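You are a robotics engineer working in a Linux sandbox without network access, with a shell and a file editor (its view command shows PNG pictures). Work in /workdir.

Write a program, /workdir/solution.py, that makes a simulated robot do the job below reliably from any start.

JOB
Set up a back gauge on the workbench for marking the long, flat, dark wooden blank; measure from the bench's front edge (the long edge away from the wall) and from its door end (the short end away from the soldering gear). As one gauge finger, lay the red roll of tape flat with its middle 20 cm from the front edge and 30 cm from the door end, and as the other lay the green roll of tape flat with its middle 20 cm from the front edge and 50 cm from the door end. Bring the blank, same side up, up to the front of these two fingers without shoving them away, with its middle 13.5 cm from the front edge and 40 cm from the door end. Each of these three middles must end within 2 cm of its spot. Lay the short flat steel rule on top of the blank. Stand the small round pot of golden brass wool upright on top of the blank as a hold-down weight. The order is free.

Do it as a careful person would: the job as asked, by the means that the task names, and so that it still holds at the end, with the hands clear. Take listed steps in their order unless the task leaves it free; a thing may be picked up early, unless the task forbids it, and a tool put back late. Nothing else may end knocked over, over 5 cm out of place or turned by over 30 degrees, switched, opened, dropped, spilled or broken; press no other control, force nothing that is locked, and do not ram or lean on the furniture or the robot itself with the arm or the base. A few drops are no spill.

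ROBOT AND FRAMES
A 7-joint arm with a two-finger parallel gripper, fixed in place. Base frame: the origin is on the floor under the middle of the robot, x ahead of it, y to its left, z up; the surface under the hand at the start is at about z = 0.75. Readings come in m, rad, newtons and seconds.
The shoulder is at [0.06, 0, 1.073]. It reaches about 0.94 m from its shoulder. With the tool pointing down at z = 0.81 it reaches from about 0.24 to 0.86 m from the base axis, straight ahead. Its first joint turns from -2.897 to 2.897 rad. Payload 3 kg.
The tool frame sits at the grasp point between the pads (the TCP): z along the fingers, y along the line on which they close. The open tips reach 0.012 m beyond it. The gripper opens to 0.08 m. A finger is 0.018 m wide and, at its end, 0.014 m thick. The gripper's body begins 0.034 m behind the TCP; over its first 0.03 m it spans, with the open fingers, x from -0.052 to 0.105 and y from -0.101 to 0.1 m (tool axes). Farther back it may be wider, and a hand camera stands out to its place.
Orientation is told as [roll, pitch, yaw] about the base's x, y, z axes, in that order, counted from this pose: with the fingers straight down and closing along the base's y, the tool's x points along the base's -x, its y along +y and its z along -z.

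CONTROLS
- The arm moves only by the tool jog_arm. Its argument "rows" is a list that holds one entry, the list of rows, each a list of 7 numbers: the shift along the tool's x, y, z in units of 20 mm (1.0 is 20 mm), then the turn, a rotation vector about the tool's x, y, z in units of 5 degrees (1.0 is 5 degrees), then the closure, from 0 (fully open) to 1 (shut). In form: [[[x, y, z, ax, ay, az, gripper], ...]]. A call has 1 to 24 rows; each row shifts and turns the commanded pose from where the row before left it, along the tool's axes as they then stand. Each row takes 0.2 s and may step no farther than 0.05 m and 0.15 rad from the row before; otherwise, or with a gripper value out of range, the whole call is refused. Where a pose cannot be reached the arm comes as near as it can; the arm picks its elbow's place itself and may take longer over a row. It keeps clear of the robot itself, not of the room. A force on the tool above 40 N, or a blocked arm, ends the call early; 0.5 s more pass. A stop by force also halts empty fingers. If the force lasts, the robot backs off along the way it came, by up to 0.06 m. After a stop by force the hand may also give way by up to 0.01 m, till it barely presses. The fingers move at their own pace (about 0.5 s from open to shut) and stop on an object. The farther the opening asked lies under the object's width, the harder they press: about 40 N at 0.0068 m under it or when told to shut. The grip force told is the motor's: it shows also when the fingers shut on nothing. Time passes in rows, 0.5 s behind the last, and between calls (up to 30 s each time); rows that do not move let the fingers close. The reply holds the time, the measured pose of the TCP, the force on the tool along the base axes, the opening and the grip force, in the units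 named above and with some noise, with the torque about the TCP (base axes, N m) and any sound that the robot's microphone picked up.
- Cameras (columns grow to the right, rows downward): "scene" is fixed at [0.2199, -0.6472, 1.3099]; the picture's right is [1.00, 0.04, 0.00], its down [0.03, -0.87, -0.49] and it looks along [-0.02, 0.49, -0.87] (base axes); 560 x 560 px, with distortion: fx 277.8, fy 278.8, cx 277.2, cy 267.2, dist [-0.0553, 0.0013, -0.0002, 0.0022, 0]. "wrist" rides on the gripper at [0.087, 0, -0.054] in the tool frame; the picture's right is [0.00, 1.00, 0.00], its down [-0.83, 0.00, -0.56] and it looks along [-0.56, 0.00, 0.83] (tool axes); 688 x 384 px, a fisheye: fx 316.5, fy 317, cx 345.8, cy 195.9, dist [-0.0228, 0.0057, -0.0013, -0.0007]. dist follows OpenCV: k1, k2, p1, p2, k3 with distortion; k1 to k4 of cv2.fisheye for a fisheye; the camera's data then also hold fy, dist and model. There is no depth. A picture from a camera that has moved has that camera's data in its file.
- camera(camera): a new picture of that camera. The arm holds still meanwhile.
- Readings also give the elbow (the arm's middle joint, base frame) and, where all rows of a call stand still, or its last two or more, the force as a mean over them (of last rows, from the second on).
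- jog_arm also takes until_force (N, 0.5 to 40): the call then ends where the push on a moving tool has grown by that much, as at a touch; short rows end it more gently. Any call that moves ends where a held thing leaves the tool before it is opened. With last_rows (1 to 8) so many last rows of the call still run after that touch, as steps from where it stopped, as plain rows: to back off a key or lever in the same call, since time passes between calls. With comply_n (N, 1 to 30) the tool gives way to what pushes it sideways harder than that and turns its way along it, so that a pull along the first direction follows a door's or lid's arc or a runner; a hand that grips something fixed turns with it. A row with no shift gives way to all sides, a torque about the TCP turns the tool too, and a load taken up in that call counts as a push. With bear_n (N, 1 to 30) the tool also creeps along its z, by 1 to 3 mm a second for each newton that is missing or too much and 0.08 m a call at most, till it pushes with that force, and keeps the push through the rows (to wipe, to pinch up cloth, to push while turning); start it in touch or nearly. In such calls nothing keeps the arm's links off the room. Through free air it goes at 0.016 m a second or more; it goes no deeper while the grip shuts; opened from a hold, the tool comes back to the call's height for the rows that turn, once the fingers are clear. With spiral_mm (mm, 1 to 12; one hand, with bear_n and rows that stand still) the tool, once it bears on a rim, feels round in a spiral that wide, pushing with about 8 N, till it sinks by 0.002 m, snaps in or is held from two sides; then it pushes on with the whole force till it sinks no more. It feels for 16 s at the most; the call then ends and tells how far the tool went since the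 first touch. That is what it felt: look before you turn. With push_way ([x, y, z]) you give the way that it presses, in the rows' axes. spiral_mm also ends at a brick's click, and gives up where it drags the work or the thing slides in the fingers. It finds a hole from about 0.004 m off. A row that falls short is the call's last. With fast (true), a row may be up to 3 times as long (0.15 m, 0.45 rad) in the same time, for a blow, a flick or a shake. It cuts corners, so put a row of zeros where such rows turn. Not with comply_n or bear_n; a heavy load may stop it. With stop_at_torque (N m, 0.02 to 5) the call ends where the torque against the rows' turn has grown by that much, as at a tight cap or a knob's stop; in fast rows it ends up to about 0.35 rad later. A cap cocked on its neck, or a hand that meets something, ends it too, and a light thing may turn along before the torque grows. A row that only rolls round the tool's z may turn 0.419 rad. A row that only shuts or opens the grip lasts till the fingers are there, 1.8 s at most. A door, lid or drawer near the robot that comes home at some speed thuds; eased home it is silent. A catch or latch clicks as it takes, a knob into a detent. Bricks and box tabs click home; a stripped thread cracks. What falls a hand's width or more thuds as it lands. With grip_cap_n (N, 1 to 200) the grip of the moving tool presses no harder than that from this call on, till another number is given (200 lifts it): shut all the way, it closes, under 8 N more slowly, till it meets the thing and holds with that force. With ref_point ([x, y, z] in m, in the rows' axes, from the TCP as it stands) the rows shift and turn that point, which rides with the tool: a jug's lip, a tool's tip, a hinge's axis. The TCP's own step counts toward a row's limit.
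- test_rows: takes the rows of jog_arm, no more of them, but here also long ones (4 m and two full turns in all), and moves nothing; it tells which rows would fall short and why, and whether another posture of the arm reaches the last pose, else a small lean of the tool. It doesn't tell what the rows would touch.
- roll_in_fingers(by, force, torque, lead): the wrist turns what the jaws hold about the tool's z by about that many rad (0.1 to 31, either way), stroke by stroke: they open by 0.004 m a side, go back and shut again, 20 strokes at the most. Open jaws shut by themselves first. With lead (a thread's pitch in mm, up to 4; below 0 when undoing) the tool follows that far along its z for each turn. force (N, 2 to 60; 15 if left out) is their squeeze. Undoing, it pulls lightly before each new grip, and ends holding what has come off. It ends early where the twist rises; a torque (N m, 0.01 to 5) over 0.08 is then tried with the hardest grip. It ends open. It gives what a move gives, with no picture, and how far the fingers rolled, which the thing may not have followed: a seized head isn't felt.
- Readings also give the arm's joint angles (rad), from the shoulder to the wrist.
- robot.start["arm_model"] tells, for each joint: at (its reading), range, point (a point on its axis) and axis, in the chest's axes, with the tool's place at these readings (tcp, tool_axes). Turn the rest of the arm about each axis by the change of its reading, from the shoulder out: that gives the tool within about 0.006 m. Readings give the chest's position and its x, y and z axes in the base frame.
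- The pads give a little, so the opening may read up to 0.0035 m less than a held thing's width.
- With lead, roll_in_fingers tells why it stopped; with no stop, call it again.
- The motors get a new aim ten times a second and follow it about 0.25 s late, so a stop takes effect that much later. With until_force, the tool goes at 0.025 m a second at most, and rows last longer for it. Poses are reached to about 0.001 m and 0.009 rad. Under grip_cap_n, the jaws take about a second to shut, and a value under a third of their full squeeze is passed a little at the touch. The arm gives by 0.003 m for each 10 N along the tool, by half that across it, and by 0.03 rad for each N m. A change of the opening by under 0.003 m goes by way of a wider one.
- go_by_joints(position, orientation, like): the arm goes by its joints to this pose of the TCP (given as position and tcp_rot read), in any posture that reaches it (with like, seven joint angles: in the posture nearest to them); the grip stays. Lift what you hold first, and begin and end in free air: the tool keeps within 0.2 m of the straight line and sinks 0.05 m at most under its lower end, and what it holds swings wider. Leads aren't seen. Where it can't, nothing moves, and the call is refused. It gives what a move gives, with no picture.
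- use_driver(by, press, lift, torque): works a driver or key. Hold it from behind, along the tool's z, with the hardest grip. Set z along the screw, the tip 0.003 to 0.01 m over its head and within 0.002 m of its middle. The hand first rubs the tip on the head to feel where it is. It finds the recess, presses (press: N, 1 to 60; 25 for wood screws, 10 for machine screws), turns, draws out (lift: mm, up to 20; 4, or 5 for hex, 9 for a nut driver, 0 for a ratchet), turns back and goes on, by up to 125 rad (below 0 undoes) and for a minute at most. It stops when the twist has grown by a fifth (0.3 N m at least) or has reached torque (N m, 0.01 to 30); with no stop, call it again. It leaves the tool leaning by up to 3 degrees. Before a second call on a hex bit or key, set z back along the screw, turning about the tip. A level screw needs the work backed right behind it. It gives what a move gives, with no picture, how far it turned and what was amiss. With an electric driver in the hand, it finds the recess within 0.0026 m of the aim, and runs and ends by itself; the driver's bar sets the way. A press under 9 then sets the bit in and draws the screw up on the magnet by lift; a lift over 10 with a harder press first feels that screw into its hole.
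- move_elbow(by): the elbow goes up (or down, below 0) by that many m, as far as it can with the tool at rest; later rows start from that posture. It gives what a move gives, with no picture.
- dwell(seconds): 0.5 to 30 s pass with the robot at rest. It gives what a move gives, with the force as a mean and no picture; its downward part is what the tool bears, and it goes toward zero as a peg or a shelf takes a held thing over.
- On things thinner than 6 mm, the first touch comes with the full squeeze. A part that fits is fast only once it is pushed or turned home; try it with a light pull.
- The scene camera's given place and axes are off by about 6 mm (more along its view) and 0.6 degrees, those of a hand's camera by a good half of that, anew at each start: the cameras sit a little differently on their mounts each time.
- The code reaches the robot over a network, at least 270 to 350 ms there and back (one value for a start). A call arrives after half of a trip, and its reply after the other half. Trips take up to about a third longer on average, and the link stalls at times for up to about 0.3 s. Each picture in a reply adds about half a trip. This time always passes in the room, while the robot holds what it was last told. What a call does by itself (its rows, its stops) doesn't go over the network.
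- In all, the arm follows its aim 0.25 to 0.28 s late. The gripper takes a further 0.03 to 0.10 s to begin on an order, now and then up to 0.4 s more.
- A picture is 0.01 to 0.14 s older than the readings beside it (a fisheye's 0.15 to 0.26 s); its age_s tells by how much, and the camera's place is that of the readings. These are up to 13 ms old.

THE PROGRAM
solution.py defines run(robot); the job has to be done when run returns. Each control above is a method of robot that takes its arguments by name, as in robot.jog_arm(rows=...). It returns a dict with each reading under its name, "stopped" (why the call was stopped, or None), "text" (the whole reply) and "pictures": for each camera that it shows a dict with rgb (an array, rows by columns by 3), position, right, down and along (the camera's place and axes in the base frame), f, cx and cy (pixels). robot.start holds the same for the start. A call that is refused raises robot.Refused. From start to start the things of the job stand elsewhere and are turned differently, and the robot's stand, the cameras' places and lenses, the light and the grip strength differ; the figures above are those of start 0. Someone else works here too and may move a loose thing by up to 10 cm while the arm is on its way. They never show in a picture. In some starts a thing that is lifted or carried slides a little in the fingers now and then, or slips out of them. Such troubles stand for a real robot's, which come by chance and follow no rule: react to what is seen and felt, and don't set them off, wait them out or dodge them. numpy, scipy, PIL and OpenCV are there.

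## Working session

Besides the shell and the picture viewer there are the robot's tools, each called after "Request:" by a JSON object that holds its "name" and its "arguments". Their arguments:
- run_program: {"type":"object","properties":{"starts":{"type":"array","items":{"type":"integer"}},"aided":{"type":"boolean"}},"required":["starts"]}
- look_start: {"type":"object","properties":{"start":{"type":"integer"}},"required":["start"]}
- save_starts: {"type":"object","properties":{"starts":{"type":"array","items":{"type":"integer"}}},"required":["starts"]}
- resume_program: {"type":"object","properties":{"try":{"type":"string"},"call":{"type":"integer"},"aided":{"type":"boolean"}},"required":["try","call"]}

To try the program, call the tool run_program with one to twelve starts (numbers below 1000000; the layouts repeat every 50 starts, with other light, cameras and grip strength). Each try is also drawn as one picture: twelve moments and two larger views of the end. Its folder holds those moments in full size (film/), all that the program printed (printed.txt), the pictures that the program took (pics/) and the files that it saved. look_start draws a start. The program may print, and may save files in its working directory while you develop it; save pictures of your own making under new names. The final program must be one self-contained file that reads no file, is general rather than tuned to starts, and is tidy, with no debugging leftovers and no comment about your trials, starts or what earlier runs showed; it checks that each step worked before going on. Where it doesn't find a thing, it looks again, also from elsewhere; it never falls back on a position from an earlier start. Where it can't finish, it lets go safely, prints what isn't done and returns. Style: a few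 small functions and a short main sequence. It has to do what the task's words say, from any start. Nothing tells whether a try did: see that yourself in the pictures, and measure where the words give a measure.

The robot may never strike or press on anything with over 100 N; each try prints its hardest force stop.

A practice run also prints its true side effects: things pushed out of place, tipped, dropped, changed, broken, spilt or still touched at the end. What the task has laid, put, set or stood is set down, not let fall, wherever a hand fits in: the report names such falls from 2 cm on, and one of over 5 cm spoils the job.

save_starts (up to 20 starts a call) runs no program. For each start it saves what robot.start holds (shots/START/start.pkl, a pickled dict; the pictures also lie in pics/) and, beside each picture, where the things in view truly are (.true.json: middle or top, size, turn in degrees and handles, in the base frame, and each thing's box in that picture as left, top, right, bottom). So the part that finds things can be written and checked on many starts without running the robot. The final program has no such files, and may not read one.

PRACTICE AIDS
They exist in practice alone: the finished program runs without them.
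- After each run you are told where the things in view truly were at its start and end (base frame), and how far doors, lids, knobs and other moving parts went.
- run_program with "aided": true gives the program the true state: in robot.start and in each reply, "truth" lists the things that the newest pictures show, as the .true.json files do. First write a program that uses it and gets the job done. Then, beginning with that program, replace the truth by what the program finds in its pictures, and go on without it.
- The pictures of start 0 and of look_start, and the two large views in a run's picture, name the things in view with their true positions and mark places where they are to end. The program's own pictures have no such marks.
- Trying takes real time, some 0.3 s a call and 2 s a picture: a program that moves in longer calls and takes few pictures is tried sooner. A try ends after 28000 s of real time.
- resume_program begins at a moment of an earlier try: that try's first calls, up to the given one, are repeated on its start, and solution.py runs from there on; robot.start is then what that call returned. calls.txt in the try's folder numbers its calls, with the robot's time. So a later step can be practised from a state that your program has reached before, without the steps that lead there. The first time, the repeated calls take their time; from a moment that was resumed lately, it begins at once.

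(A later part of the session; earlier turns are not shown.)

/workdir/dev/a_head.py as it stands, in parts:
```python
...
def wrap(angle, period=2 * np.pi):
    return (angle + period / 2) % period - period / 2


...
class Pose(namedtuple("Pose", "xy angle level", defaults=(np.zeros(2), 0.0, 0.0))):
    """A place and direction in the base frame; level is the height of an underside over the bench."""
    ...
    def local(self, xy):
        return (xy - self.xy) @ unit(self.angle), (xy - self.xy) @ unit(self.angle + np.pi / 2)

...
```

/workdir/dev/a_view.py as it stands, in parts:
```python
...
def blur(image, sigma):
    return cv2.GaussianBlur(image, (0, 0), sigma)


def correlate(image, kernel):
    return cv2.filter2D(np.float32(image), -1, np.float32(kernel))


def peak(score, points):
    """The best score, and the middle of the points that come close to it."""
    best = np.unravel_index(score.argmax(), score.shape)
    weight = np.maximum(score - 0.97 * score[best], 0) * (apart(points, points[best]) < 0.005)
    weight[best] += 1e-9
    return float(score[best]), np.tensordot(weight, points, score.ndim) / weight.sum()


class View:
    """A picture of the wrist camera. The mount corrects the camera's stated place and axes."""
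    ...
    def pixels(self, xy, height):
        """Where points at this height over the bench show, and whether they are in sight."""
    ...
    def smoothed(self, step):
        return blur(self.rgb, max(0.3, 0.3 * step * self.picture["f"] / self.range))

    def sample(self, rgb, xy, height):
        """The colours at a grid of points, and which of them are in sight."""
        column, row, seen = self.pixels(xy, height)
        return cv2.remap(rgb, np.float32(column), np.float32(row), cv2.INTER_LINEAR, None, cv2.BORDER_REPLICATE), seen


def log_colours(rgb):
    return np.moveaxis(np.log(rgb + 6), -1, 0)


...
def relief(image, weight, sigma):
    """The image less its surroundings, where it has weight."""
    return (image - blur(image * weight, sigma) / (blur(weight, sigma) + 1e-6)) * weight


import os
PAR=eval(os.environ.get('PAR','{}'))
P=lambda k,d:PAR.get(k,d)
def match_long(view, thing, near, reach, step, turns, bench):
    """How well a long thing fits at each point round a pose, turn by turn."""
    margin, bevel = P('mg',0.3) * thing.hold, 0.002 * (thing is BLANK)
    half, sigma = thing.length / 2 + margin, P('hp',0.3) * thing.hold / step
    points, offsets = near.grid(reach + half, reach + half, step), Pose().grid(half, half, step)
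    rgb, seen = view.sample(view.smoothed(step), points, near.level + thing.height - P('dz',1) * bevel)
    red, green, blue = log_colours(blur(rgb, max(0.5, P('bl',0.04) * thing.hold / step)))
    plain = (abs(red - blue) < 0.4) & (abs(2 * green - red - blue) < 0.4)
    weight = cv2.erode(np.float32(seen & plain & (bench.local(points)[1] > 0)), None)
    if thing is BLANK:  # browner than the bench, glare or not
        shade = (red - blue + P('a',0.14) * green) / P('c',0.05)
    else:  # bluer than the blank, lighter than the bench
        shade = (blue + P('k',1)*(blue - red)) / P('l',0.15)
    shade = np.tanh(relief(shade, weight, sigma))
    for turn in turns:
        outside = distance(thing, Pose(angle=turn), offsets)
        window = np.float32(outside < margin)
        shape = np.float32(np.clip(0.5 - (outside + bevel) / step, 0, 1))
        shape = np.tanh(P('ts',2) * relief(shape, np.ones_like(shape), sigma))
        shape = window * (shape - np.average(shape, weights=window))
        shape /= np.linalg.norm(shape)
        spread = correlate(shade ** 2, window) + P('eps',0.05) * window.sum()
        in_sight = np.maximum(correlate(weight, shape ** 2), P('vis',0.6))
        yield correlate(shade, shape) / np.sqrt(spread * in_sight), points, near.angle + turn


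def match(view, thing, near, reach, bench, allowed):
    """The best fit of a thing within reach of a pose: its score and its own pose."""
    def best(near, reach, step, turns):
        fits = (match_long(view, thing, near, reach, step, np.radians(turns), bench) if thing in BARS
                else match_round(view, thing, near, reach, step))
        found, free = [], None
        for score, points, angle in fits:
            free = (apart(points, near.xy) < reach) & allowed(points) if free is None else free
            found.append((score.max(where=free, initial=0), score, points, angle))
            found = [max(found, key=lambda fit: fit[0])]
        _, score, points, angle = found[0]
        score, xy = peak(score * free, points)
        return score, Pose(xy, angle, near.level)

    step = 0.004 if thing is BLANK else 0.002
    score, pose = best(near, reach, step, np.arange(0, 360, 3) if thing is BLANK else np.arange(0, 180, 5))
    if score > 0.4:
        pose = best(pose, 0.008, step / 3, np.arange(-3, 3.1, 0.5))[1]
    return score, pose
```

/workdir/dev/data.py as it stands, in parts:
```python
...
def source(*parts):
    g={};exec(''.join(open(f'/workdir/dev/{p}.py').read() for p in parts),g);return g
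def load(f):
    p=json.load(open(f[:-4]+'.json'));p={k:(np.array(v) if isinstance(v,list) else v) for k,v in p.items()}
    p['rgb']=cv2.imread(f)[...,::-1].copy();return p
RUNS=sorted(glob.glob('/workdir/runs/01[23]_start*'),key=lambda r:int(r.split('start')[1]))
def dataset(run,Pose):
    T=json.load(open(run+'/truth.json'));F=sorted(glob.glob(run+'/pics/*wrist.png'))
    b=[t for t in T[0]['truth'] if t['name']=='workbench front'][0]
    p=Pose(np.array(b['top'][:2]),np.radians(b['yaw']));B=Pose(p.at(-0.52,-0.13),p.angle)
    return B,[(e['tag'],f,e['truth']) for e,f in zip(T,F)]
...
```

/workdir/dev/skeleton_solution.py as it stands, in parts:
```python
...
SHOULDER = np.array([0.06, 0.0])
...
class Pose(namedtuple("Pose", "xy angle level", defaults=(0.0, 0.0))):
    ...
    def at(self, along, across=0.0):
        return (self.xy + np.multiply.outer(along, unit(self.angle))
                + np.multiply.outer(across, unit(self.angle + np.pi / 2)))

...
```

```bash
cd /workdir/dev; sed -n '/^def fit_mount/,$p' p_view.py; cat data.py; cat t7.py; cat ../solution.py | tail -80
```

```text
def fit_mount(sightings):
    """The camera mount with which each (view, tape, pose) shows its tape at one and the same place."""
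    tapes = list({tape for _, tape, _ in sightings})
    shown = [np.array(view.pixels(pose.xy, tape.size[2])[:2]) for view, tape, pose in sightings]

    def misfit(unknown):
        errors = [unknown[:6] / np.repeat([0.004, 0.008], 3) * 0.3]
        for (view, tape, _), pixel in zip(sightings, shown):
            view.mount, place = unknown[:6], unknown[6:].reshape(-1, 2)[tapes.index(tape)]
            errors.append(view.pixels(place, tape.size[2])[:2] - pixel)
        return np.concatenate(errors)

    places = [np.median([pose.xy for _, seen, pose in sightings if seen is tape], axis=0) for tape in tapes]
    rough = least_squares(misfit, np.concatenate([np.zeros(6), *places]), loss="soft_l1", x_scale=0.001)
    fit = least_squares(misfit, rough.x, loss="cauchy", x_scale=0.001)
    return fit.x[:6], np.percentile(np.abs(fit.fun[6:]), 80)
import sys,json,glob,pickle,cv2,numpy as np
np.set_printoptions(precision=3,suppress=True,linewidth=200)
def source(*parts):
    g={};exec(''.join(open(f'/workdir/dev/{p}.py').read() for p in parts),g);return g
def load(f):
    p=json.load(open(f[:-4]+'.json'));p={k:(np.array(v) if isinstance(v,list) else v) for k,v in p.items()}
    p['rgb']=cv2.imread(f)[...,::-1].copy();return p
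RUNS=sorted(glob.glob('/workdir/runs/01[23]_start*'),key=lambda r:int(r.split('start')[1]))
def dataset(run,Pose):
    T=json.load(open(run+'/truth.json'));F=sorted(glob.glob(run+'/pics/*wrist.png'))
    b=[t for t in T[0]['truth'] if t['name']=='workbench front'][0]
    p=Pose(np.array(b['top'][:2]),np.radians(b['yaw']));B=Pose(p.at(-0.52,-0.13),p.angle)
    return B,[(e['tag'],f,e['truth']) for e,f in zip(T,F)]
def montage(ims,cols,out='/workdir/dev/m.png',sc=1):
    ims=[np.clip(i if i.ndim==3 else np.dstack([i]*3),0,255).astype('u1') for i in ims]
    h=max(i.shape[0] for i in ims)+2;w=max(i.shape[1] for i in ims)+2
    ims=[cv2.copyMakeBorder(i,0,h-i.shape[0],0,w-i.shape[1],0,value=(0,0,255)) for i in ims]
    while len(ims)%cols: ims.append(ims[0]*0)
    m=np.vstack([np.hstack(ims[k:k+cols]) for k in range(0,len(ims),cols)])
    cv2.imwrite(out,cv2.resize(m[...,::-1],None,fx=sc,fy=sc,interpolation=cv2.INTER_AREA))
from data import *
import time
from multiprocessing import Pool
cv2.setNumThreads(1)
G=source('a_head','a_view');globals().update(G)
M=pickle.load(open('mounts.pkl','rb'))
th,name=dict(b=(BLANK,'dark timber offcut'),r=(RULE,'steel rule'),p=(POT,'brass wool tip cleaner'),R=(RED,'insulating tape'),G=(GREEN,'insulating tape'))[sys.argv[1]]
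def one(r):
    B,D=dataset(r,Pose);R=[]
    def allowed(xy):
        u,v=B.local(xy);return (u>0)&(v>0.01)&(v<0.46)&(u<1.2)
    for tag,f,T in D:
        if tag.startswith(('held','lost','start')) or 'tape' in tag and th in BARS: continue
        if th is RULE and 'rule' not in tag and tag not in('final','cal','check pot') or th is BLANK and tag in('first','corner','hover rule','hover pot'): continue
        v=View(load(f),M[r]);c=[t for t in T if t['name']==name]
        lev=0.025 if c and c[0]['foot_top_z'][0]>.77 else 0
        s,p=match(v,th,Pose(v.middle,B.angle,lev),0.3,B,allowed)
        e=np.array([9,9,9]);vis=0
        if c:
            t=min(c,key=lambda t:apart(t['centre'][:2],p.xy))
            tp=Pose(np.array(t['centre'][:2]),np.radians(t['yaw']) if th in BARS else B.angle);e=np.array([*tp.local(p.xy),wrap(p.angle-tp.angle,2*np.pi if th is BLANK else np.pi)])
            vis=v.pixels(tp.at(np.linspace(-.5,.5,10)*th.length),lev+th.height)[2].mean()*(apart(tp.xy,v.middle)<0.3)
        R.append((s,lev,vis,*e[:2]*1000,np.degrees(e[2]),*B.local(p.xy),r[-7:],f[-13:-10],tag))
    return R
t0=time.time()
with Pool(2) as P: R=sum(P.map(one,RUNS),[])
print(th.name,time.time()-t0,len(R));pickle.dump(R,open('R.pkl','wb'))
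ok=lambda r:np.hypot(r[3],r[4])<12 and abs(r[5])<6
good=[r for r in R if ok(r)];bad=sorted([r for r in R if not ok(r)],reverse=True)
print(len(good),np.percentile([g[0] for g in good],[0,2,5,10,25,50,90]),'err',np.percentile([g[3:6] for g in good if g[0]>th.sure and g[2]==1],[0,10,50,90,100],axis=0).T.round(1).tolist())
np.set_printoptions(precision=2)
for b in [b for b in bad if np.hypot(b[3],b[4])>(100 if th is BLANK else 40)][:4]: print('  false',np.array(b[:8]),b[8:])
for b in [b for b in bad if np.hypot(b[3],b[4])<(100 if th is BLANK else 40)][:4]: print('  off',np.array(b[:8]),b[8:])
if th in BARS:
  for b in [b for b in bad if b[2]==1][:4]: print('  miss',np.array(b[:8]),b[8:])
for b in sorted([g for g in good if g[2]==1])[:4]: print('  low',np.array(b[:8]),b[8:])
    gap = property(lambda self: self.state["finger_gap"])

    def move(self, xy=None, height=None, heading=None, lean=None, step=0.045, **options):
        """Goes in a straight line; what is left out stays. Tells whether it got to the end."""
        yaw, pitch, _ = self.turn.as_euler("ZYX")
        xy = self.aim[:2] if xy is None else xy
        heading = yaw if heading is None else heading
        start = np.array([*self.aim, bearing(self.aim) + wrist_turn(yaw, self.aim), pitch])
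        end = np.array([*xy, self.aim[2] if height is None else BENCH_Z + height,
                        bearing(xy) + wrist_turn(heading, xy), pitch if lean is None else -lean])
        shift, turn = np.linalg.norm((end - start)[:3]), np.linalg.norm((end - start)[3:])
        count = int(np.ceil(max(shift / step, turn / min(0.13, 8 * step), 1)))
        poses = np.linspace(start, end, count + 1)[1:]
        return all(self.jog(poses[first:first + 24], options) for first in range(0, count, 24))

    def jog(self, poses, options):
        rows = []
        for pose in poses:
            turn, to_tool = Rotation.from_euler("ZY", pose[3:]), (self.turn * TOOL_DOWN).inv()
            rows.append([*to_tool.apply(pose[:3] - self.aim) / 0.02,
                         *(to_tool * turn * TOOL_DOWN).as_rotvec() / np.radians(5), self.closure])
            self.aim, self.turn = pose[:3], turn
        self.state = self.robot.jog_arm(rows=[np.array(rows).tolist()], **options)
        self.follow(1.0 if self.state["stopped"] else 0.25)
        return not self.state["stopped"]

    def follow(self, share):
        """Rows count from the commanded pose, which a stop sets back to where the tool is."""
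        point, turn = self.measured()
        self.aim = self.aim + share * (point - self.aim)
        self.turn = Rotation.from_rotvec(share * (turn * self.turn.inv()).as_rotvec()) * self.turn

    def feel_down(self, height, force=3.0, step=0.002):
        """Sinks slowly toward this height, and tells whether it met something."""
        return not self.move(height=height, step=step, until_force=force)

    def jaws(self, gap, force=200):
        self.closure = 1 - gap / OPEN
        for _ in range(3):
            self.state = self.robot.jog_arm(rows=[[[0] * 6 + [self.closure]]], grip_cap_n=force)
            if not self.state["stopped"]:
                break
            self.follow(1.0)

    def holds(self, thing):
        return abs(self.gap - thing.hold + 0.001) < 0.004 and self.state["finger_force"] > 3
def fk(m,q):
    p,R=np.array(m['tcp']),Rotation.from_matrix(np.array(m['tool_axes']).T)
    for k in range(6,-1,-1):
        r=Rotation.from_rotvec(np.array(m['axis'][k])*(q[k]-m['at'][k]));p=r.apply(p-m['point'][k])+m['point'][k];R=r*R
    return p,R
def ik(m,chest,p,R,seed):
    def res(q):
        a,b=fk(m,q);return [*(a+chest-p),*(b*(R*TOOL_DOWN).inv()).as_rotvec(),q[2]]
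    return least_squares(res,seed).x
def run(robot):
    a=Arm(robot);m=robot.start['arm_model'];chest=np.array(robot.start['chest position'])
    T=robot.start['truth'];b=[t for t in T if t['name']=='workbench front'][0]
    p=Pose(np.array(b['top'][:2]),np.radians(b['yaw']));B=Pose(p.at(-0.52,-0.13),p.angle)
    def show(tag): print(tag,a.state['time'],np.round(a.state['joint angles'],2),[k for k in a.state if 'reach' in k] or '')
    def gj(xy,h,hd,lean=0.):
        R=Rotation.from_euler('ZY',[hd,-lean])
        q=ik(m,chest,np.array([*xy,BENCH_Z+h]),R,[float(bearing(xy)),0.3,0,2.0,0,0.9,float(-wrist_turn(hd,xy))]);print('   like',q.round(2))
        try:
            a.state=robot.go_by_joints(position=[*map(float,xy),BENCH_Z+h],orientation=R.as_euler('xyz').tolist(),like=q.tolist())
            a.aim,a.turn=np.array([*xy,BENCH_Z+h]),R
        except robot.Refused as e: print('refused',e)
        show('gj')
    def el():
        a.state=robot.move_elbow(by=0.3);show('elbow')
    show('start')
    gj(B.at(.6,.33),.15,B.angle,.12);el()
    a.move(height=0.06);show('down');a.move(B.at(.37,.135),heading=B.angle+np.pi);show('carry');el()
    a.move(height=.15)
    gj(B.at(.7,.03),.15,B.angle+np.pi);el()
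    a.move(height=0.06);show('down');a.move(B.at(.55,.07),heading=B.angle+np.pi);show('carry');a.move(B.at(.4,.11),heading=B.angle+np.pi);show('carry')
    a.move(height=.15);el()
    a.move(B.at(.7,.03),heading=B.angle+np.pi/2);show('jog');el()
    a.move(B.at(.7,.03),heading=B.angle+np.pi);show('jog');el()
    a.move(height=0.06);show('down');el()
```

```bash
cd /workdir; ls runs | tail -40; cat dev/mt.py; cat dev/t9.py; ls shots | head -40; cat shots/0/pics/*wrist.true.json | head -c 3000
```

```text
002_start1
004_start4
005_start4
006_start4
007_start4
008_start6
009_start6
010_start6
011_start18
012_start0
012_start8
013_start1
013_start2
013_start20
013_start21
013_start22
013_start23
013_start24
013_start25
013_start3
013_start6
014_start1
015_start22
016_start1
016_start22
017_start22
import sys,cv2,numpy as np
out,cols=sys.argv[1],int(sys.argv[2]);sc=float(sys.argv[3])
ims=[cv2.imread(f) for f in sys.argv[4:]]
h=max(i.shape[0] for i in ims);w=max(i.shape[1] for i in ims)
ims=[cv2.copyMakeBorder(i,0,h-i.shape[0],0,w-i.shape[1],0) for i in ims]
for i,f in zip(ims,sys.argv[4:]): cv2.putText(i,f.split('/')[-1][:12],(5,20),0,0.6,(0,255,255),2)
while len(ims)%cols: ims.append(ims[0]*0)
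m=np.vstack([np.hstack(ims[k:k+cols]) for k in range(0,len(ims),cols)])
cv2.imwrite(out,cv2.resize(m,None,fx=sc,fy=sc,interpolation=cv2.INTER_AREA))
from data import *
G=source('p_arm','p_view','p_find','p_long');globals().update(G)
M=pickle.load(open('mounts.pkl','rb'));C=[]
for r in RUNS:
    B,D=dataset(r,Pose)
    for tag,f,T in D:
        c=[t for t in T if t['name']=='dark timber offcut']
        if not c or tag not in('wide','hover blank','check blank','final','end','check rule','check pot'): continue
        v=View(load(f),M[r]);tp=Pose(np.array(c[0]['centre'][:2]),np.radians(c[0]['yaw']))
        if v.pixels(tp.at(np.linspace(-.165,.165,10)),.025)[2].all(): C.append((v,tp,B,tag))
print(len(C))
def ev(**k):
    PAR.clear();PAR.update(k);R=[]
    for v,tp,B,tag in C:
        al=lambda xy:B.local(xy)[...,1]>-0.004
        s,p=match_long(v,BLANK,tp,0.03,0,[0],0.002,al);s2,p2=match_long(v,BLANK,tp,0.03,0,[np.pi],0.002,al)
        R.append((s,s-s2,*tp.local(p.xy)*1000))
    R=np.array(R);print(k,'score',np.percentile(R[:,0],[0,10,50]),'flip',np.percentile(R[:,1],[0,10,50]),'along',np.percentile(R[:,2],[0,10,50,90,100]).round(1),'across',np.percentile(R[:,3],[0,50,100]).round(1))
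ev()
ims=[]
for v,tp,B,tag in C:
    s,p=match_long(v,BLANK,tp,0.02,0,[0],0.002,lambda xy:B.local(xy)[...,1]>-0.004);im=(128+127*DBG[-1]).astype('u1');cv2.putText(im,f'{s:.2f} {tag}',(2,10),0,.35,255);ims.append(im)
montage(ims,6,sc=1.3)
0
1
10
11
12
13
14
15
16
17
18
19
2
20
21
22
23
24
25
26
27
28
29
3
4
5
6
7
8
9
{"time_s": 0.0, "things": [{"name": "insulating tape", "centre": [0.27, -0.62, 0.759], "size": [0.062, 0.062, 0.019], "yaw": -180.0, "tilt": 0, "foot_top_z": [0.75, 0.769], "box": [129, -5, 198, 64]}, {"name": "workbench front", "top": [0.23, -0.42, 0.75], "size": [1.0, 0.24], "yaw": -180.0}, {"name": "insulating tape", "centre": [0.351, -0.607, 0.759], "size": [0.062, 0.062, 0.019], "yaw": -174.0, "tilt": 0, "foot_top_z": [0.75, 0.769], "box": [153, 63, 212, 124]}, {"name": "dark timber offcut", "centre": [0.069, -0.385, 0.765], "size": [0.303, 0.055, 0.03], "yaw": -180.0, "tilt": 0, "foot_top_z": [0.75, 0.78], "box": [347, -155, 424, -31]}, {"name": "steel rule", "centre": [0.18, -0.64, 0.751], "size": [0.1, 0.018, 0.001], "yaw": 180.0, "tilt": 0, "foot_top_z": [0.75, 0.751], "box": [108, -87, 188, 16]}, {"name": "brass wool tip cleaner", "centre": [0.159, -0.669, 0.764], "size": [0.056, 0.056, 0.026], "yaw": -101.0, "tilt": 1, "foot_top_z": [0.75, 0.777], "box": [86, -85, 165, -6]}, {"name": "desoldering pump", "centre": [0.475, -0.723, 0.759], "size": [0.182, 0.019, 0.019], "yaw": -125.0, "tilt": 0, "foot_top_z": [0.75, 0.769], "box": [90, 142, 187, 215]}, {"name": "pump release button", "centre": [0.464, -0.739, 0.771], "moves": "slides", "axis": [0.0, 0.0, -1.0], "now": -0.0, "shut_open": [0.0, 0.002]}, {"name": "pump plunger", "centre": [0.451, -0.758, 0.763], "moves": "slides", "axis": [0.57, 0.82, 0.0], "now": 0.034, "shut_open": [0.0, 0.036], "box":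 [109, 167, 120, 179]}]}
```

View /workdir/start0/pics/000_scene.png

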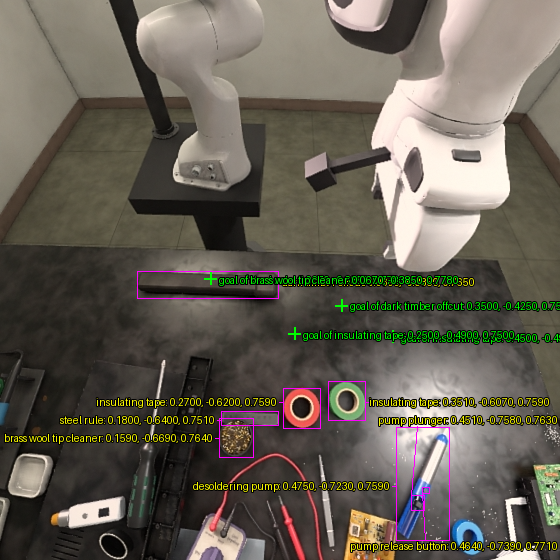

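View /workdir/start0/pics/000_wrist.png

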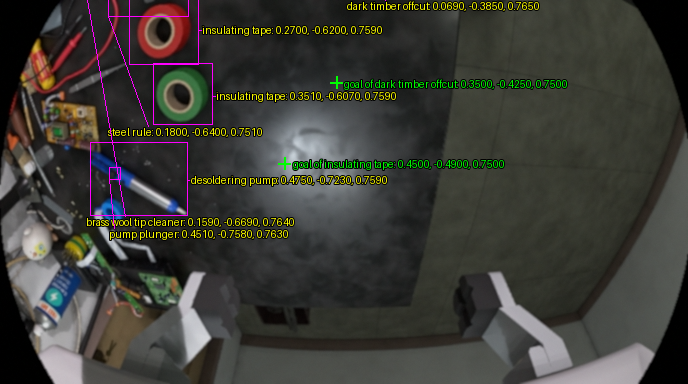

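```bash
cd /workdir/runs; for r in 012_* 013_*; do echo "== $r"; cut -c1-170 $r/printed.txt | head -12; done; cd ../dev; python3 - <<'E'
from data import *
G=source('a_head');globals().update(G)
for s in range(30):
    T=[t for f in sorted(glob.glob(f'../shots/{s}/pics/*.true.json')) for t in json.load(open(f))['things']]
    b=[t for t in T if t['name']=='workbench front'][0]
    p=Pose(np.array(b['top'][:2]),np.radians(b['yaw']));B=Pose(p.at(-0.52,-0.13),p.angle)
    o=[]
    for n in('steel rule','brass wool tip cleaner','dark timber offcut'):
        c=[t for t in T if t['name']==n]
        o.append('%5.2f %5.2f %4d'%(*B.local(np.array(c[0]['centre'][:2])),np.degrees(wrap(np.radians(c[0]['yaw'])-B.angle))) if c else '-')
    print(s,'foot %.2f %.2f'%B.local(SHOULDER),' | '.join(o))
E
```

```text
== 012_start0
red tape grip [0.48  0.331] 0.0147 0.0612 40.7 lean 0.0
  down True 0.0002
  result red tape [-0.001  0.   ] 0.0
  MOVED green tape [0.399 0.317] -> [0.315 0.275] 0.0 tilt 0 at hover green tape 69.4
  BLOCKED green tape 0.031100000000000017
green tape grip [0.315 0.275] 0.0313 0.0 31.2 lean 0.0
  LOST green tape close 76.9 [0.315 0.275] 0.031 0.0
  MOVED green tape [0.316 0.276] -> [0.315 0.266] 0.0 tilt 0 at lost 80.6
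  result green tape [-0.185  0.066] 0.0
  BLOCKED green tape 0.031200000000000006
green tape grip [0.314 0.267] 0.0312 0.0 21.5 lean 0.0
  LOST green tape close 88.9 [0.314 0.267] 0.031 0.0
== 012_start8
red tape grip [0.473 0.313] 0.0152 0.0599 27.6 lean 0.0
  down True 0.0002
  result red tape [-0.0006  0.0007] 0.0
green tape grip [0.38 0.33] 0.0148 0.0613 28.0 lean 0.0
  down True -0.0001
  result green tape [0.0002 0.0021] 0.0
blank grip [0.59  0.106] 0.0155 0.0398 27.8 lean 0.0
  MOVED blank [0.4   0.135] -> [0.434 0.111] 0.0 tilt 0 at held blank 107.2
  down True 0.0159
  MOVED blank [0.4   0.135] -> [0.434 0.111] 0.0 tilt 0 at check blank 114.8
  result blank [ 0.0344 -0.0241] 0.0
blank grip [0.419 0.11 ] 0.0159 0.0399 27.9 lean 0.0
== 013_start1
  LOST pot close 133.0 [0.603 0.342] 0.077 0.0
  result pot [0.231 0.206] 0.0
  LOST pot close 147.5 [0.602 0.341] 0.06 0.0001
  result pot [0.231 0.206] 0.0
  LOST pot close 161.7 [0.604 0.342] 0.058 0.0002
  result pot [0.231 0.206] 0.0
  LOST pot close 176.8 [0.603 0.34 ] 0.058 0.0
  result pot [0.231 0.206] 0.0
  LOST rule close 198.4 [0.585 0.351] 0.102 0.0127
  MOVED rule [0.586 0.351] -> [0.57 0.35] 0.0 tilt 0 at lost 202.1
  result rule [0.099 0.215] 0.0
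  LOST rule close 220.4 [0.581 0.352] 0.125 0.013
== 013_start2
  LOST pot close 130.1 [0.587 0.381] 0.04 0.0
  result pot [0.223 0.246] 0.0
  MOVED pot [0.364 0.135] -> [0.378 0.146] 0.036 tilt 1 at held pot 153.9
  MOVED pot [0.364 0.135] -> [0.377 0.147] 0.025 tilt 0 at check pot 160.7
  result pot [0.013 0.012] 0.025
  LOST rule close 206.4 [0.576 0.352] 0.059 0.0134
  result rule [0.101 0.216] 0.0
  LOST rule close 225.7 [0.577 0.353] 0.058 0.013
  result rule [0.101 0.216] 0.0
  LOST rule close 244.7 [0.575 0.353] 0.064 0.0128
  result rule [0.101 0.216] 0.0
  LOST rule close 263.7 [0.576 0.354] 0.063 0.0127
== 013_start20
  LOST red tape carry 50.0 [0.338 0.227] 0.05 0.0001
  MOVED red tape [0.34  0.226] -> [0.382 0.261] 0.0 tilt 0 at lost 53.8
  result red tape [0.0821 0.0608] 0.0
  MOVED green tape [0.379 0.33 ] -> [0.43 0.34] 0.0 tilt 0 at hover red tape 57.4
  MOVED green tape [0.43 0.34] -> [0.452 0.345] 0.0 tilt 0 at held red tape 71.8
  LOST green tape carry 94.7 [0.488 0.239] 0.049 0.0001
  MOVED green tape [0.489 0.239] -> [0.474 0.289] 0.0 tilt 0 at lost 98.6
  result green tape [-0.026   0.0891] 0.0
  LOST green tape carry 113.9 [0.493 0.224] 0.05 0.0
  MOVED green tape [0.495 0.225] -> [0.485 0.254] 0.0 tilt 0 at lost 117.8
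  result green tape [-0.0154  0.0545] 0.0
  MOVED blank [0.4   0.135] -> [0.534 0.124] 0.015 tilt 0 at held blank 165.3
== 013_start21
  down green tape True 0.005
  MOVED green tape [0.499 0.201] -> [0.487 0.208] 0.0 tilt 0 at held blank 105.8
  MOVED blank [0.4   0.135] -> [0.431 0.11 ] 0.0 tilt 0 at held blank 105.8
  down blank True 0.0162
  MOVED blank [0.4   0.135] -> [0.431 0.11 ] 0.0 tilt 0 at check blank 113.9
  result blank [ 0.0309 -0.0248] 0.0
== 013_start22
  LOST red tape carry 54.9 [0.323 0.22 ] 0.048 0.0
  MOVED red tape [0.324 0.22 ] -> [0.385 0.276] 0.0 tilt 0 at lost 58.9
  result red tape [0.0849 0.0764] 0.0
  LOST red tape carry 74.4 [0.3   0.199] 0.048 0.0
  MOVED red tape [0.3   0.199] -> [0.338 0.235] 0.0 tilt 0 at lost 78.5
  result red tape [0.0383 0.0354] 0.0
  MOVED blank [0.4   0.135] -> [0.53  0.054] 0.012 tilt 0 at held blank 151.7
  down blank False 0.0025
  MOVED blank [0.4   0.135] -> [0.53  0.052] 0.0 tilt 0 at check blank 159.1
  result blank [ 0.1299 -0.0828] 0.0
  MOVED blank [0.4   0.135] -> [0.528 0.056] 0.014 tilt 0 at held blank 180.2
  down blank False 0.0011
== 013_start23
== 013_start24
  LOST green tape lift 75.5 [0.378 0.331] 0.047 0.0001
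  result green tape [-0.1214  0.1294] 0.0
  MOVED blank [0.4   0.135] -> [0.608 0.08 ] 0.014 tilt 0 at held blank 121.9
  down blank False 0.0035
  MOVED blank [0.4   0.135] -> [0.608 0.078] 0.0 tilt 0 at check blank 128.5
  result blank [ 0.2084 -0.0566] 0.0
  MOVED blank [0.4   0.135] -> [0.606 0.077] 0.015 tilt 0 at held blank 149.4
  down blank False 0.0031
  MOVED blank [0.4   0.135] -> [0.606 0.078] 0.0 tilt 0 at check blank 156.1
  result blank [ 0.2063 -0.0573] 0.0
  MOVED blank [0.4   0.135] -> [0.606 0.076] 0.015 tilt 0 at held blank 177.7
  down blank False 0.0021
== 013_start25
  MOVED rule [0.57 0.35] -> [0.556 0.333] 0.0 tilt 0 at held pot 141.2
== 013_start3
  MOVED green tape [0.38  0.331] -> [0.45  0.347] 0.0 tilt 0 at hover green tape 62.5
== 013_start6
0 foot 0.69 -0.29  0.57  0.35    0 |  0.59  0.38   78 |  0.68  0.10    0
1 foot 0.70 -0.33  0.57  0.35    0 |  0.60  0.34 -160 |  0.77  0.09    0
2 foot 0.65 -0.28  0.57  0.35    0 |  0.59  0.38 -167 |  0.60  0.09    0
3 foot 0.74 -0.35  0.57  0.35    0 |  0.58  0.34  -22 |  0.58  0.07    0
4 foot 0.69 -0.35  0.57  0.35    0 |  0.63  0.32    0 |  0.93  0.06    0
5 foot 0.74 -0.35  0.57  0.35    0 |  0.57  0.36  -60 |  0.85  0.07    0
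6 foot 0.16 -0.24  0.57  0.35    0 |  0.60  0.28   -2 |  0.84  0.12    0
7 foot 0.69 -0.30  0.57  0.35    0 |  0.63  0.32    0 |  0.89  0.14    0
8 foot 0.74 -0.30  0.58  0.29   90 |  0.59  0.35   96 |  0.60  0.11    0
9 foot 0.74 -0.35  0.57  0.35    0 |  0.63  0.32    0 |  0.90  0.12    0
10 foot 0.69 -0.30  0.57  0.35    0 |  0.59  0.32 -180 |  0.97  0.15    0
11 foot 0.74 -0.30  0.57  0.35    0 |  0.59  0.32   81 |  0.56  0.07    0
12 foot 0.69 -0.35  0.57  0.35    0 |  0.59  0.36   73 |  0.82  0.06    0
13 foot 0.69 -0.30  0.57  0.35    0 |  0.58  0.32    4 |  0.68  0.09    0
14 foot 0.74 -0.30  0.57  0.35    0 |  0.58  0.38   83 |  0.89  0.10    0
15 foot 0.74 -0.35  0.57  0.35    0 |  0.59  0.38   -4 |  0.97  0.21    0
16 foot 0.69 -0.25  0.57  0.35    0 |  0.63  0.32    0 |  0.72  0.08    0
17 foot 0.65 -0.28  0.57  0.35    0 |  0.57  0.36  -56 |  0.74  0.16    0
18 foot 0.69 -0.30  0.53  0.35   88 |  0.63  0.32    0 |  0.94  0.05    0
19 foot 0.69 -0.30  0.57  0.35    0 |  0.63  0.32    0 |  0.79  0.11    0
20 foot 0.74 -0.25  0.57  0.33  -86 |  0.63  0.32    0 |  0.90  0.16    0
21 foot 0.74 -0.35  0.57  0.35    0 |  0.57  0.32   95 |  0.97  0.22    0
22 foot 0.74 -0.30  0.57  0.35    0 |  0.59  0.36  -83 |  0.58  0.03    0
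23 foot 0.71 -0.30  0.57  0.35    0 |  0.63  0.32    0 |  0.84  0.05    0
24 foot 0.79 -0.35  0.57  0.35    0 |  0.58  0.36 -140 |  0.79  0.05    0
25 foot 0.70 -0.28  0.57  0.35    0 |  0.58  0.38   84 |  0.57  0.05    0
26 foot 0.74 -0.35  0.57  0.35    0 |  0.59  0.38   -4 |  0.96  0.06    0
27 foot 0.75 -0.28  0.57  0.35    0 |  0.56  0.38    4 |  0.79  0.08    0
28 foot 0.79 -0.30  0.57  0.35    0 |  0.60  0.31   88 |  0.73  0.11    0
29 foot 0.70 -0.28  0.57  0.35    0 |  0.60  0.38  -85 |  0.86  0.12    0
```

```bash
cd /workdir/dev; cp a_head.py old_a_head.py; cp a_view.py old_a_view.py
cat > a_head.py <<'E'
"""Sets up a back gauge on the workbench: two rolls of tape, the blank, and a pot and a rule on top.

All is found with the wrist camera. The bench's frame starts at the corner of front edge and door
end (the left end for someone facing the wall) and runs along the front edge, then toward the wall.
"""
from collections import Counter, namedtuple

import cv2
import numpy as np
from scipy.optimize import least_squares
from scipy.spatial.transform import Rotation

BENCH_Z = 0.75
SHOULDER = np.array([0.06, 0.0])
NEAR, FAR = 0.33, 0.77  # the easy reach from the shoulder with the fingers straight down
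WRIST = np.radians([-114, 200])  # its easy range
TOOL_DOWN = Rotation.from_euler("y", np.pi)
OPEN = 0.08
TIP, PALM = 0.012, 0.034  # from the TCP down to the finger tips, and up to the gripper's body
LOW, TRAVEL, HIGH = 0.075, 0.12, 0.22  # heights over the bench: last look, empty hand, wide look
LIFT = 0.012  # a thing is carried this high over what it has to pass
MAX_TRIES = 10  # for each thing

# spot: from the door end and from the front edge, or for a load, from the blank's middle;
# hold: the width between the pads; opening: the jaws on the way down; grip: the TCP over the thing's
# underside; sure: the least match that counts as seen.
Thing = namedtuple("Thing", "name length width height spot hold opening grip sure", defaults=[None] * 4)
RED = Thing("red tape", 0.062, 0.062, 0.019, (0.30, 0.20), 0.062, OPEN, 0.016, 0.55)
GREEN = Thing("green tape", 0.062, 0.062, 0.019, (0.50, 0.20), 0.062, OPEN, 0.016, 0.55)
BLANK = Thing("blank", 0.303, 0.055, 0.025, (0.40, 0.135), 0.040, 0.066, 0.015, 0.55)
POT = Thing("pot", 0.056, 0.056, 0.026, (-0.035, 0.0), 0.056, OPEN, 0.020, 0.62)
RULE = Thing("rule", 0.100, 0.018, 0.001, (0.070, 0.0), 0.018, 0.036, 0.013, 0.70)
GEAR = Thing("soldering gear", 0.6, 0.5, 0.05, (0.945, 0.505))  # a zone to keep clear of
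TAPES, LOADS = (RED, GREEN), (POT, RULE)
THINGS = (*TAPES, BLANK, *LOADS)
# What is not round, as bars (middle, length, width): the blank has a wider head at one end.
BARS = {BLANK: [(0.029, 0.245, 0.040), (-0.124, 0.055, 0.055)],
        RULE: [(0.0, RULE.length, RULE.width)], GEAR: [(0.0, GEAR.length, GEAR.width)]}


class Trouble(Exception):
    """The job cannot go on."""


# ---------------------------------------------------------------- geometry

def unit(angle):
    return np.array([np.cos(angle), np.sin(angle)])


def wrap(angle, period=2 * np.pi):
    return (angle + period / 2) % period - period / 2


def apart(one, other):
    return np.linalg.norm(one - other, axis=-1)


class Pose(namedtuple("Pose", "xy angle level", defaults=(np.zeros(2), 0.0, 0.0))):
    """A place and direction in the base frame; level is the height of an underside over the bench."""

    def at(self, along, across=0.0):
        return (self.xy + np.multiply.outer(along, unit(self.angle))
                + np.multiply.outer(across, unit(self.angle + np.pi / 2)))

    def moved(self, along, across=0.0, turn=0.0):
        return Pose(self.at(along, across), self.angle + turn, self.level)

    def local(self, xy):
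        return (xy - self.xy) @ unit(self.angle), (xy - self.xy) @ unit(self.angle + np.pi / 2)

    def grid(self, along, across, step):
        """Rows and columns of points round the place, as far as along and across to each side."""
        return self.at(*np.meshgrid(*(step * np.arange(-round(half / step), round(half / step) + 1)
                                      for half in (along, across))))


def distance(thing, pose, xy):
    """From points to a thing's footprint; below 0 inside it."""
    along, across = pose.local(xy)
    if thing not in BARS:
        return np.hypot(along, across) - thing.width / 2
    return np.min([np.maximum(abs(along - middle) - length / 2, abs(across) - width / 2)
                   for middle, length, width in BARS[thing]], axis=0)


def room(thing, pose, other, place):
    """The gap between two things' footprints; the first may be given at many places at once."""
    centred = Pose(angle=pose.angle)
    spine = centred.at(np.linspace(-0.5, 0.5, 21 if thing in BARS else 1) * (thing.length - thing.width))
    return np.min(distance(other, place, pose.xy[..., None, :] + spine) + distance(thing, centred, spine), axis=-1)


E
python3 - <<'E'
s=open('old_a_view.py').read()
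a=s.index('import os');b=s.index('def match(view')
new='''def match_long(view, thing, near, reach, step, turns, bench):
    """How well a long thing fits at each point round a pose, turn by turn."""
    bevel, sigma = (0.002, thing.hold / step) if thing is BLANK else (0.0, 0.3 * thing.hold / step)
    margin = 0.35 * thing.hold
    half = thing.length / 2 + margin
    points, offsets = near.grid(reach + half, reach + half, step), Pose().grid(half, half, step)
    rgb, seen = view.sample(view.smoothed(step), points, near.level + thing.height - bevel)
    red, green, blue = log_colours(blur(rgb, max(0.5, 0.04 * thing.hold / step)))
    plain = (abs(red - blue) < 0.4) & (abs(2 * green - red - blue) < 0.4)
    weight = cv2.erode(np.float32(seen & plain & (bench.local(points)[1] > 0)), None)
    if thing is BLANK:  # browner than the bench, glare or not
        shade = (red - blue + 0.14 * green) / 0.04
    else:  # bluer than the blank, lighter than the bench
        shade = (blue + 6 * (blue - red)) / 0.2
    shade = np.tanh(relief(shade, weight, sigma))
    for turn in turns:
        outside = distance(thing, Pose(angle=turn), offsets)
        window = np.float32(outside < margin)
        shape = np.float32(np.clip(0.5 - (outside + bevel) / step, 0, 1))
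        shape = np.tanh(2 * relief(shape, np.ones_like(shape), sigma))
        shape = window * (shape - np.average(shape, weights=window))
        spread = (correlate(shade ** 2, window) + 0.05 * window.sum()) * np.sum(shape ** 2)
        yield correlate(shade, shape) / np.sqrt(spread), points, near.angle + turn


'''
s=s[:a]+new+s[b:]
s+='''

def match_edge(views, line, along, across, step, light):
    """The best bench edge beside a line with the bench on its left: its contrast, up to 1, and itself.

    The floor is more olive than the bench, and lighter; light is how much the latter counts."""
    points, votes, count = line.grid(along, across, step), 0.0, 0
    for view in views:
        rgb, seen = view.sample(view.rgb, points, 0.0)
        _, green, blue = log_colours(cv2.GaussianBlur(rgb, (0, 0), 2, sigmaY=0.7))
        floor = green - blue + light * green
        votes += (np.tanh((floor[:-2] - floor[2:]) / 0.1) * seen[1:-1]).sum(axis=1)
        count += seen[1:-1].sum(axis=1)
    contrast, xy = peak(votes / np.maximum(count, along / step), points[1:-1].mean(axis=1), 0.8)
    return contrast, Pose(xy, line.angle)


def best_edge(views, lines, *search):
    return max((match_edge(views, line, *search) for line in lines), key=lambda fit: fit[0])


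def fit_mount(sightings):
    """The camera mount with which each (view, tape, pose) shows its tape at one and the same place,
    and how many pixels most of them still miss by."""
    shown = [np.array(view.pixels(pose.xy, tape.height)[:2]) for view, tape, pose in sightings]

    def misfit(unknown):
        errors = [0.3 * unknown[:6] / np.repeat([0.004, 0.008], 3)]
        for (view, tape, _), pixel in zip(sightings, shown):
            view.mount[:] = unknown[:6]
            errors.append(view.pixels(unknown[6:].reshape(2, 2)[TAPES.index(tape)], tape.height)[:2] - pixel)
        return np.concatenate(errors)

    places = [np.median([pose.xy for _, seen, pose in sightings if seen is tape], axis=0) for tape in TAPES]
    rough = least_squares(misfit, np.concatenate([np.zeros(6), *places]), loss="soft_l1", x_scale=0.001)
    fit = least_squares(misfit, rough.x, loss="cauchy", x_scale=0.001)
    return fit.x[:6], np.percentile(abs(fit.fun[6:]), 80)


'''
s=s.replace('''def peak(score, points):
    """The best score, and the middle of the points that come close to it."""''','''def peak(score, points, share):
    """The best score, and the middle of the points next to it that reach this share of it."""''').replace('score - 0.97 * score[best]','score - share * score[best]').replace('peak(score * free, points)','peak(score * free, points, 0.97)')
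open('a_view.py','w').write(s)
E
cat > t10.py <<'E'
from data import *
import time
G=source('a_head','a_view');globals().update(G)
M=pickle.load(open('mounts.pkl','rb'))
for r in RUNS:
    B,D=dataset(r,Pose);t0=time.time()
    V=[(tag,View(load(f),M[r])) for tag,f,T in D if tag in('start','first','end','corner','cal','wide')]
    first=[v for t,v in V if t in('start','first')]
    fits=[match_edge(first,Pose(0.35*unit(w),w-np.pi/2),0.5,0.25,0.008,0.15) for w in np.radians(np.arange(0,360,2))]
    c,e=max(fits,key=lambda f:f[0]);fal=max(f[0] for f in fits if abs(wrap(f[1].angle-B.angle))>0.3)
    o='%s coarse %.2f (false %.2f) %.1f deg %.0f mm'%(r[-8:],c,fal,np.degrees(wrap(e.angle-B.angle)),1000*B.local(e.xy)[1])
    over=[v for t,v in V if B.local(v.xy)[1]>0.02]
    for light in(0,0.05,0.15):
        l=B.moved(0.45,0.003)
        c,e=best_edge(over,[l.moved(0,0,t) for t in np.radians(np.arange(-1,1.01,0.1))],0.45,0.02,0.002,light)
        o+=' | %.2f %5.1f %5.1f'%(c,*[-1000*e.local(B.at(u,0))[1] for u in(0.3,0.5)])
    c,d=match_edge(over,Pose(B.at(0,0.12),e.angle-np.pi/2),0.08,0.03,0.002,0.15)
    print(o,'| door %.2f %.1f'%(c,1000*B.local(d.xy)[0]),len(over),round(time.time()-t0,1))
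E
python3 t10.py
```

```text
2_start0 coarse 0.50 (false 0.42) 0.0 deg 4 mm | 0.46   2.1   2.4 | 0.51   2.0   2.3 | 0.58   1.8   2.2 | door 0.45 -3.3 11 0.7
3_start1 coarse 0.54 (false 0.22) 0.0 deg 0 mm | 0.46   0.1   0.8 | 0.49   0.4   0.7 | 0.54   0.8   0.8 | door 0.49 -5.0 8 0.6
3_start2 coarse 0.65 (false 0.29) 0.0 deg 2 mm | 0.43   1.1   2.1 | 0.49   1.5   1.9 | 0.58   1.5   1.2 | door 0.42 -4.1 10 0.6
3_start3 coarse 0.70 (false 0.31) -1.0 deg 0 mm | 0.42   0.9   2.0 | 0.49   1.2   1.9 | 0.58   1.1   1.1 | door 0.56 -4.3 10 0.7
3_start6 coarse 0.50 (false 0.40) 4.0 deg -27 mm | 0.32   0.7   1.1 | 0.25   3.0   1.3 | 0.23 -16.7 -13.2 | door 0.46 -4.0 10 0.7
2_start8 coarse 0.56 (false 0.31) 1.0 deg 2 mm | 0.43   0.6   1.3 | 0.48   0.5   0.9 | 0.55   0.6   0.2 | door 0.50 -3.2 11 0.7
_start20 coarse 0.58 (false 0.43) 1.0 deg 4 mm | 0.42   1.9   2.6 | 0.46   1.8   2.5 | 0.51   1.7   2.7 | door 0.43 -1.6 9 0.7
_start21 coarse 0.59 (false 0.28) -1.0 deg 0 mm | 0.42   1.0   2.1 | 0.48   1.5   1.9 | 0.57   1.8   1.5 | door 0.46 -3.6 11 0.7
_start22 coarse 0.62 (false 0.22) 1.0 deg 2 mm | 0.32   1.5   1.5 | 0.35   0.7   0.7 | 0.42   0.7  -0.0 | door 0.47 -2.6 9 0.7
_start23 coarse 0.56 (false 0.23) 1.0 deg 2 mm | 0.44  -0.1   0.6 | 0.48   0.0   0.4 | 0.55   0.4   0.1 | door 0.51 -2.8 11 0.7
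_start24 coarse 0.71 (false 0.31) 1.0 deg 0 mm | 0.44   1.7   2.4 | 0.48   1.6   2.3 | 0.55   1.9   1.9 | door 0.49 -3.1 9 0.7
_start25 coarse 0.54 (false 0.24) 2.0 deg 10 mm | 0.45   1.7   2.0 | 0.52   1.8   1.8 | 0.63   1.9   1.5 | door 0.54 -3.0 8 0.6
```

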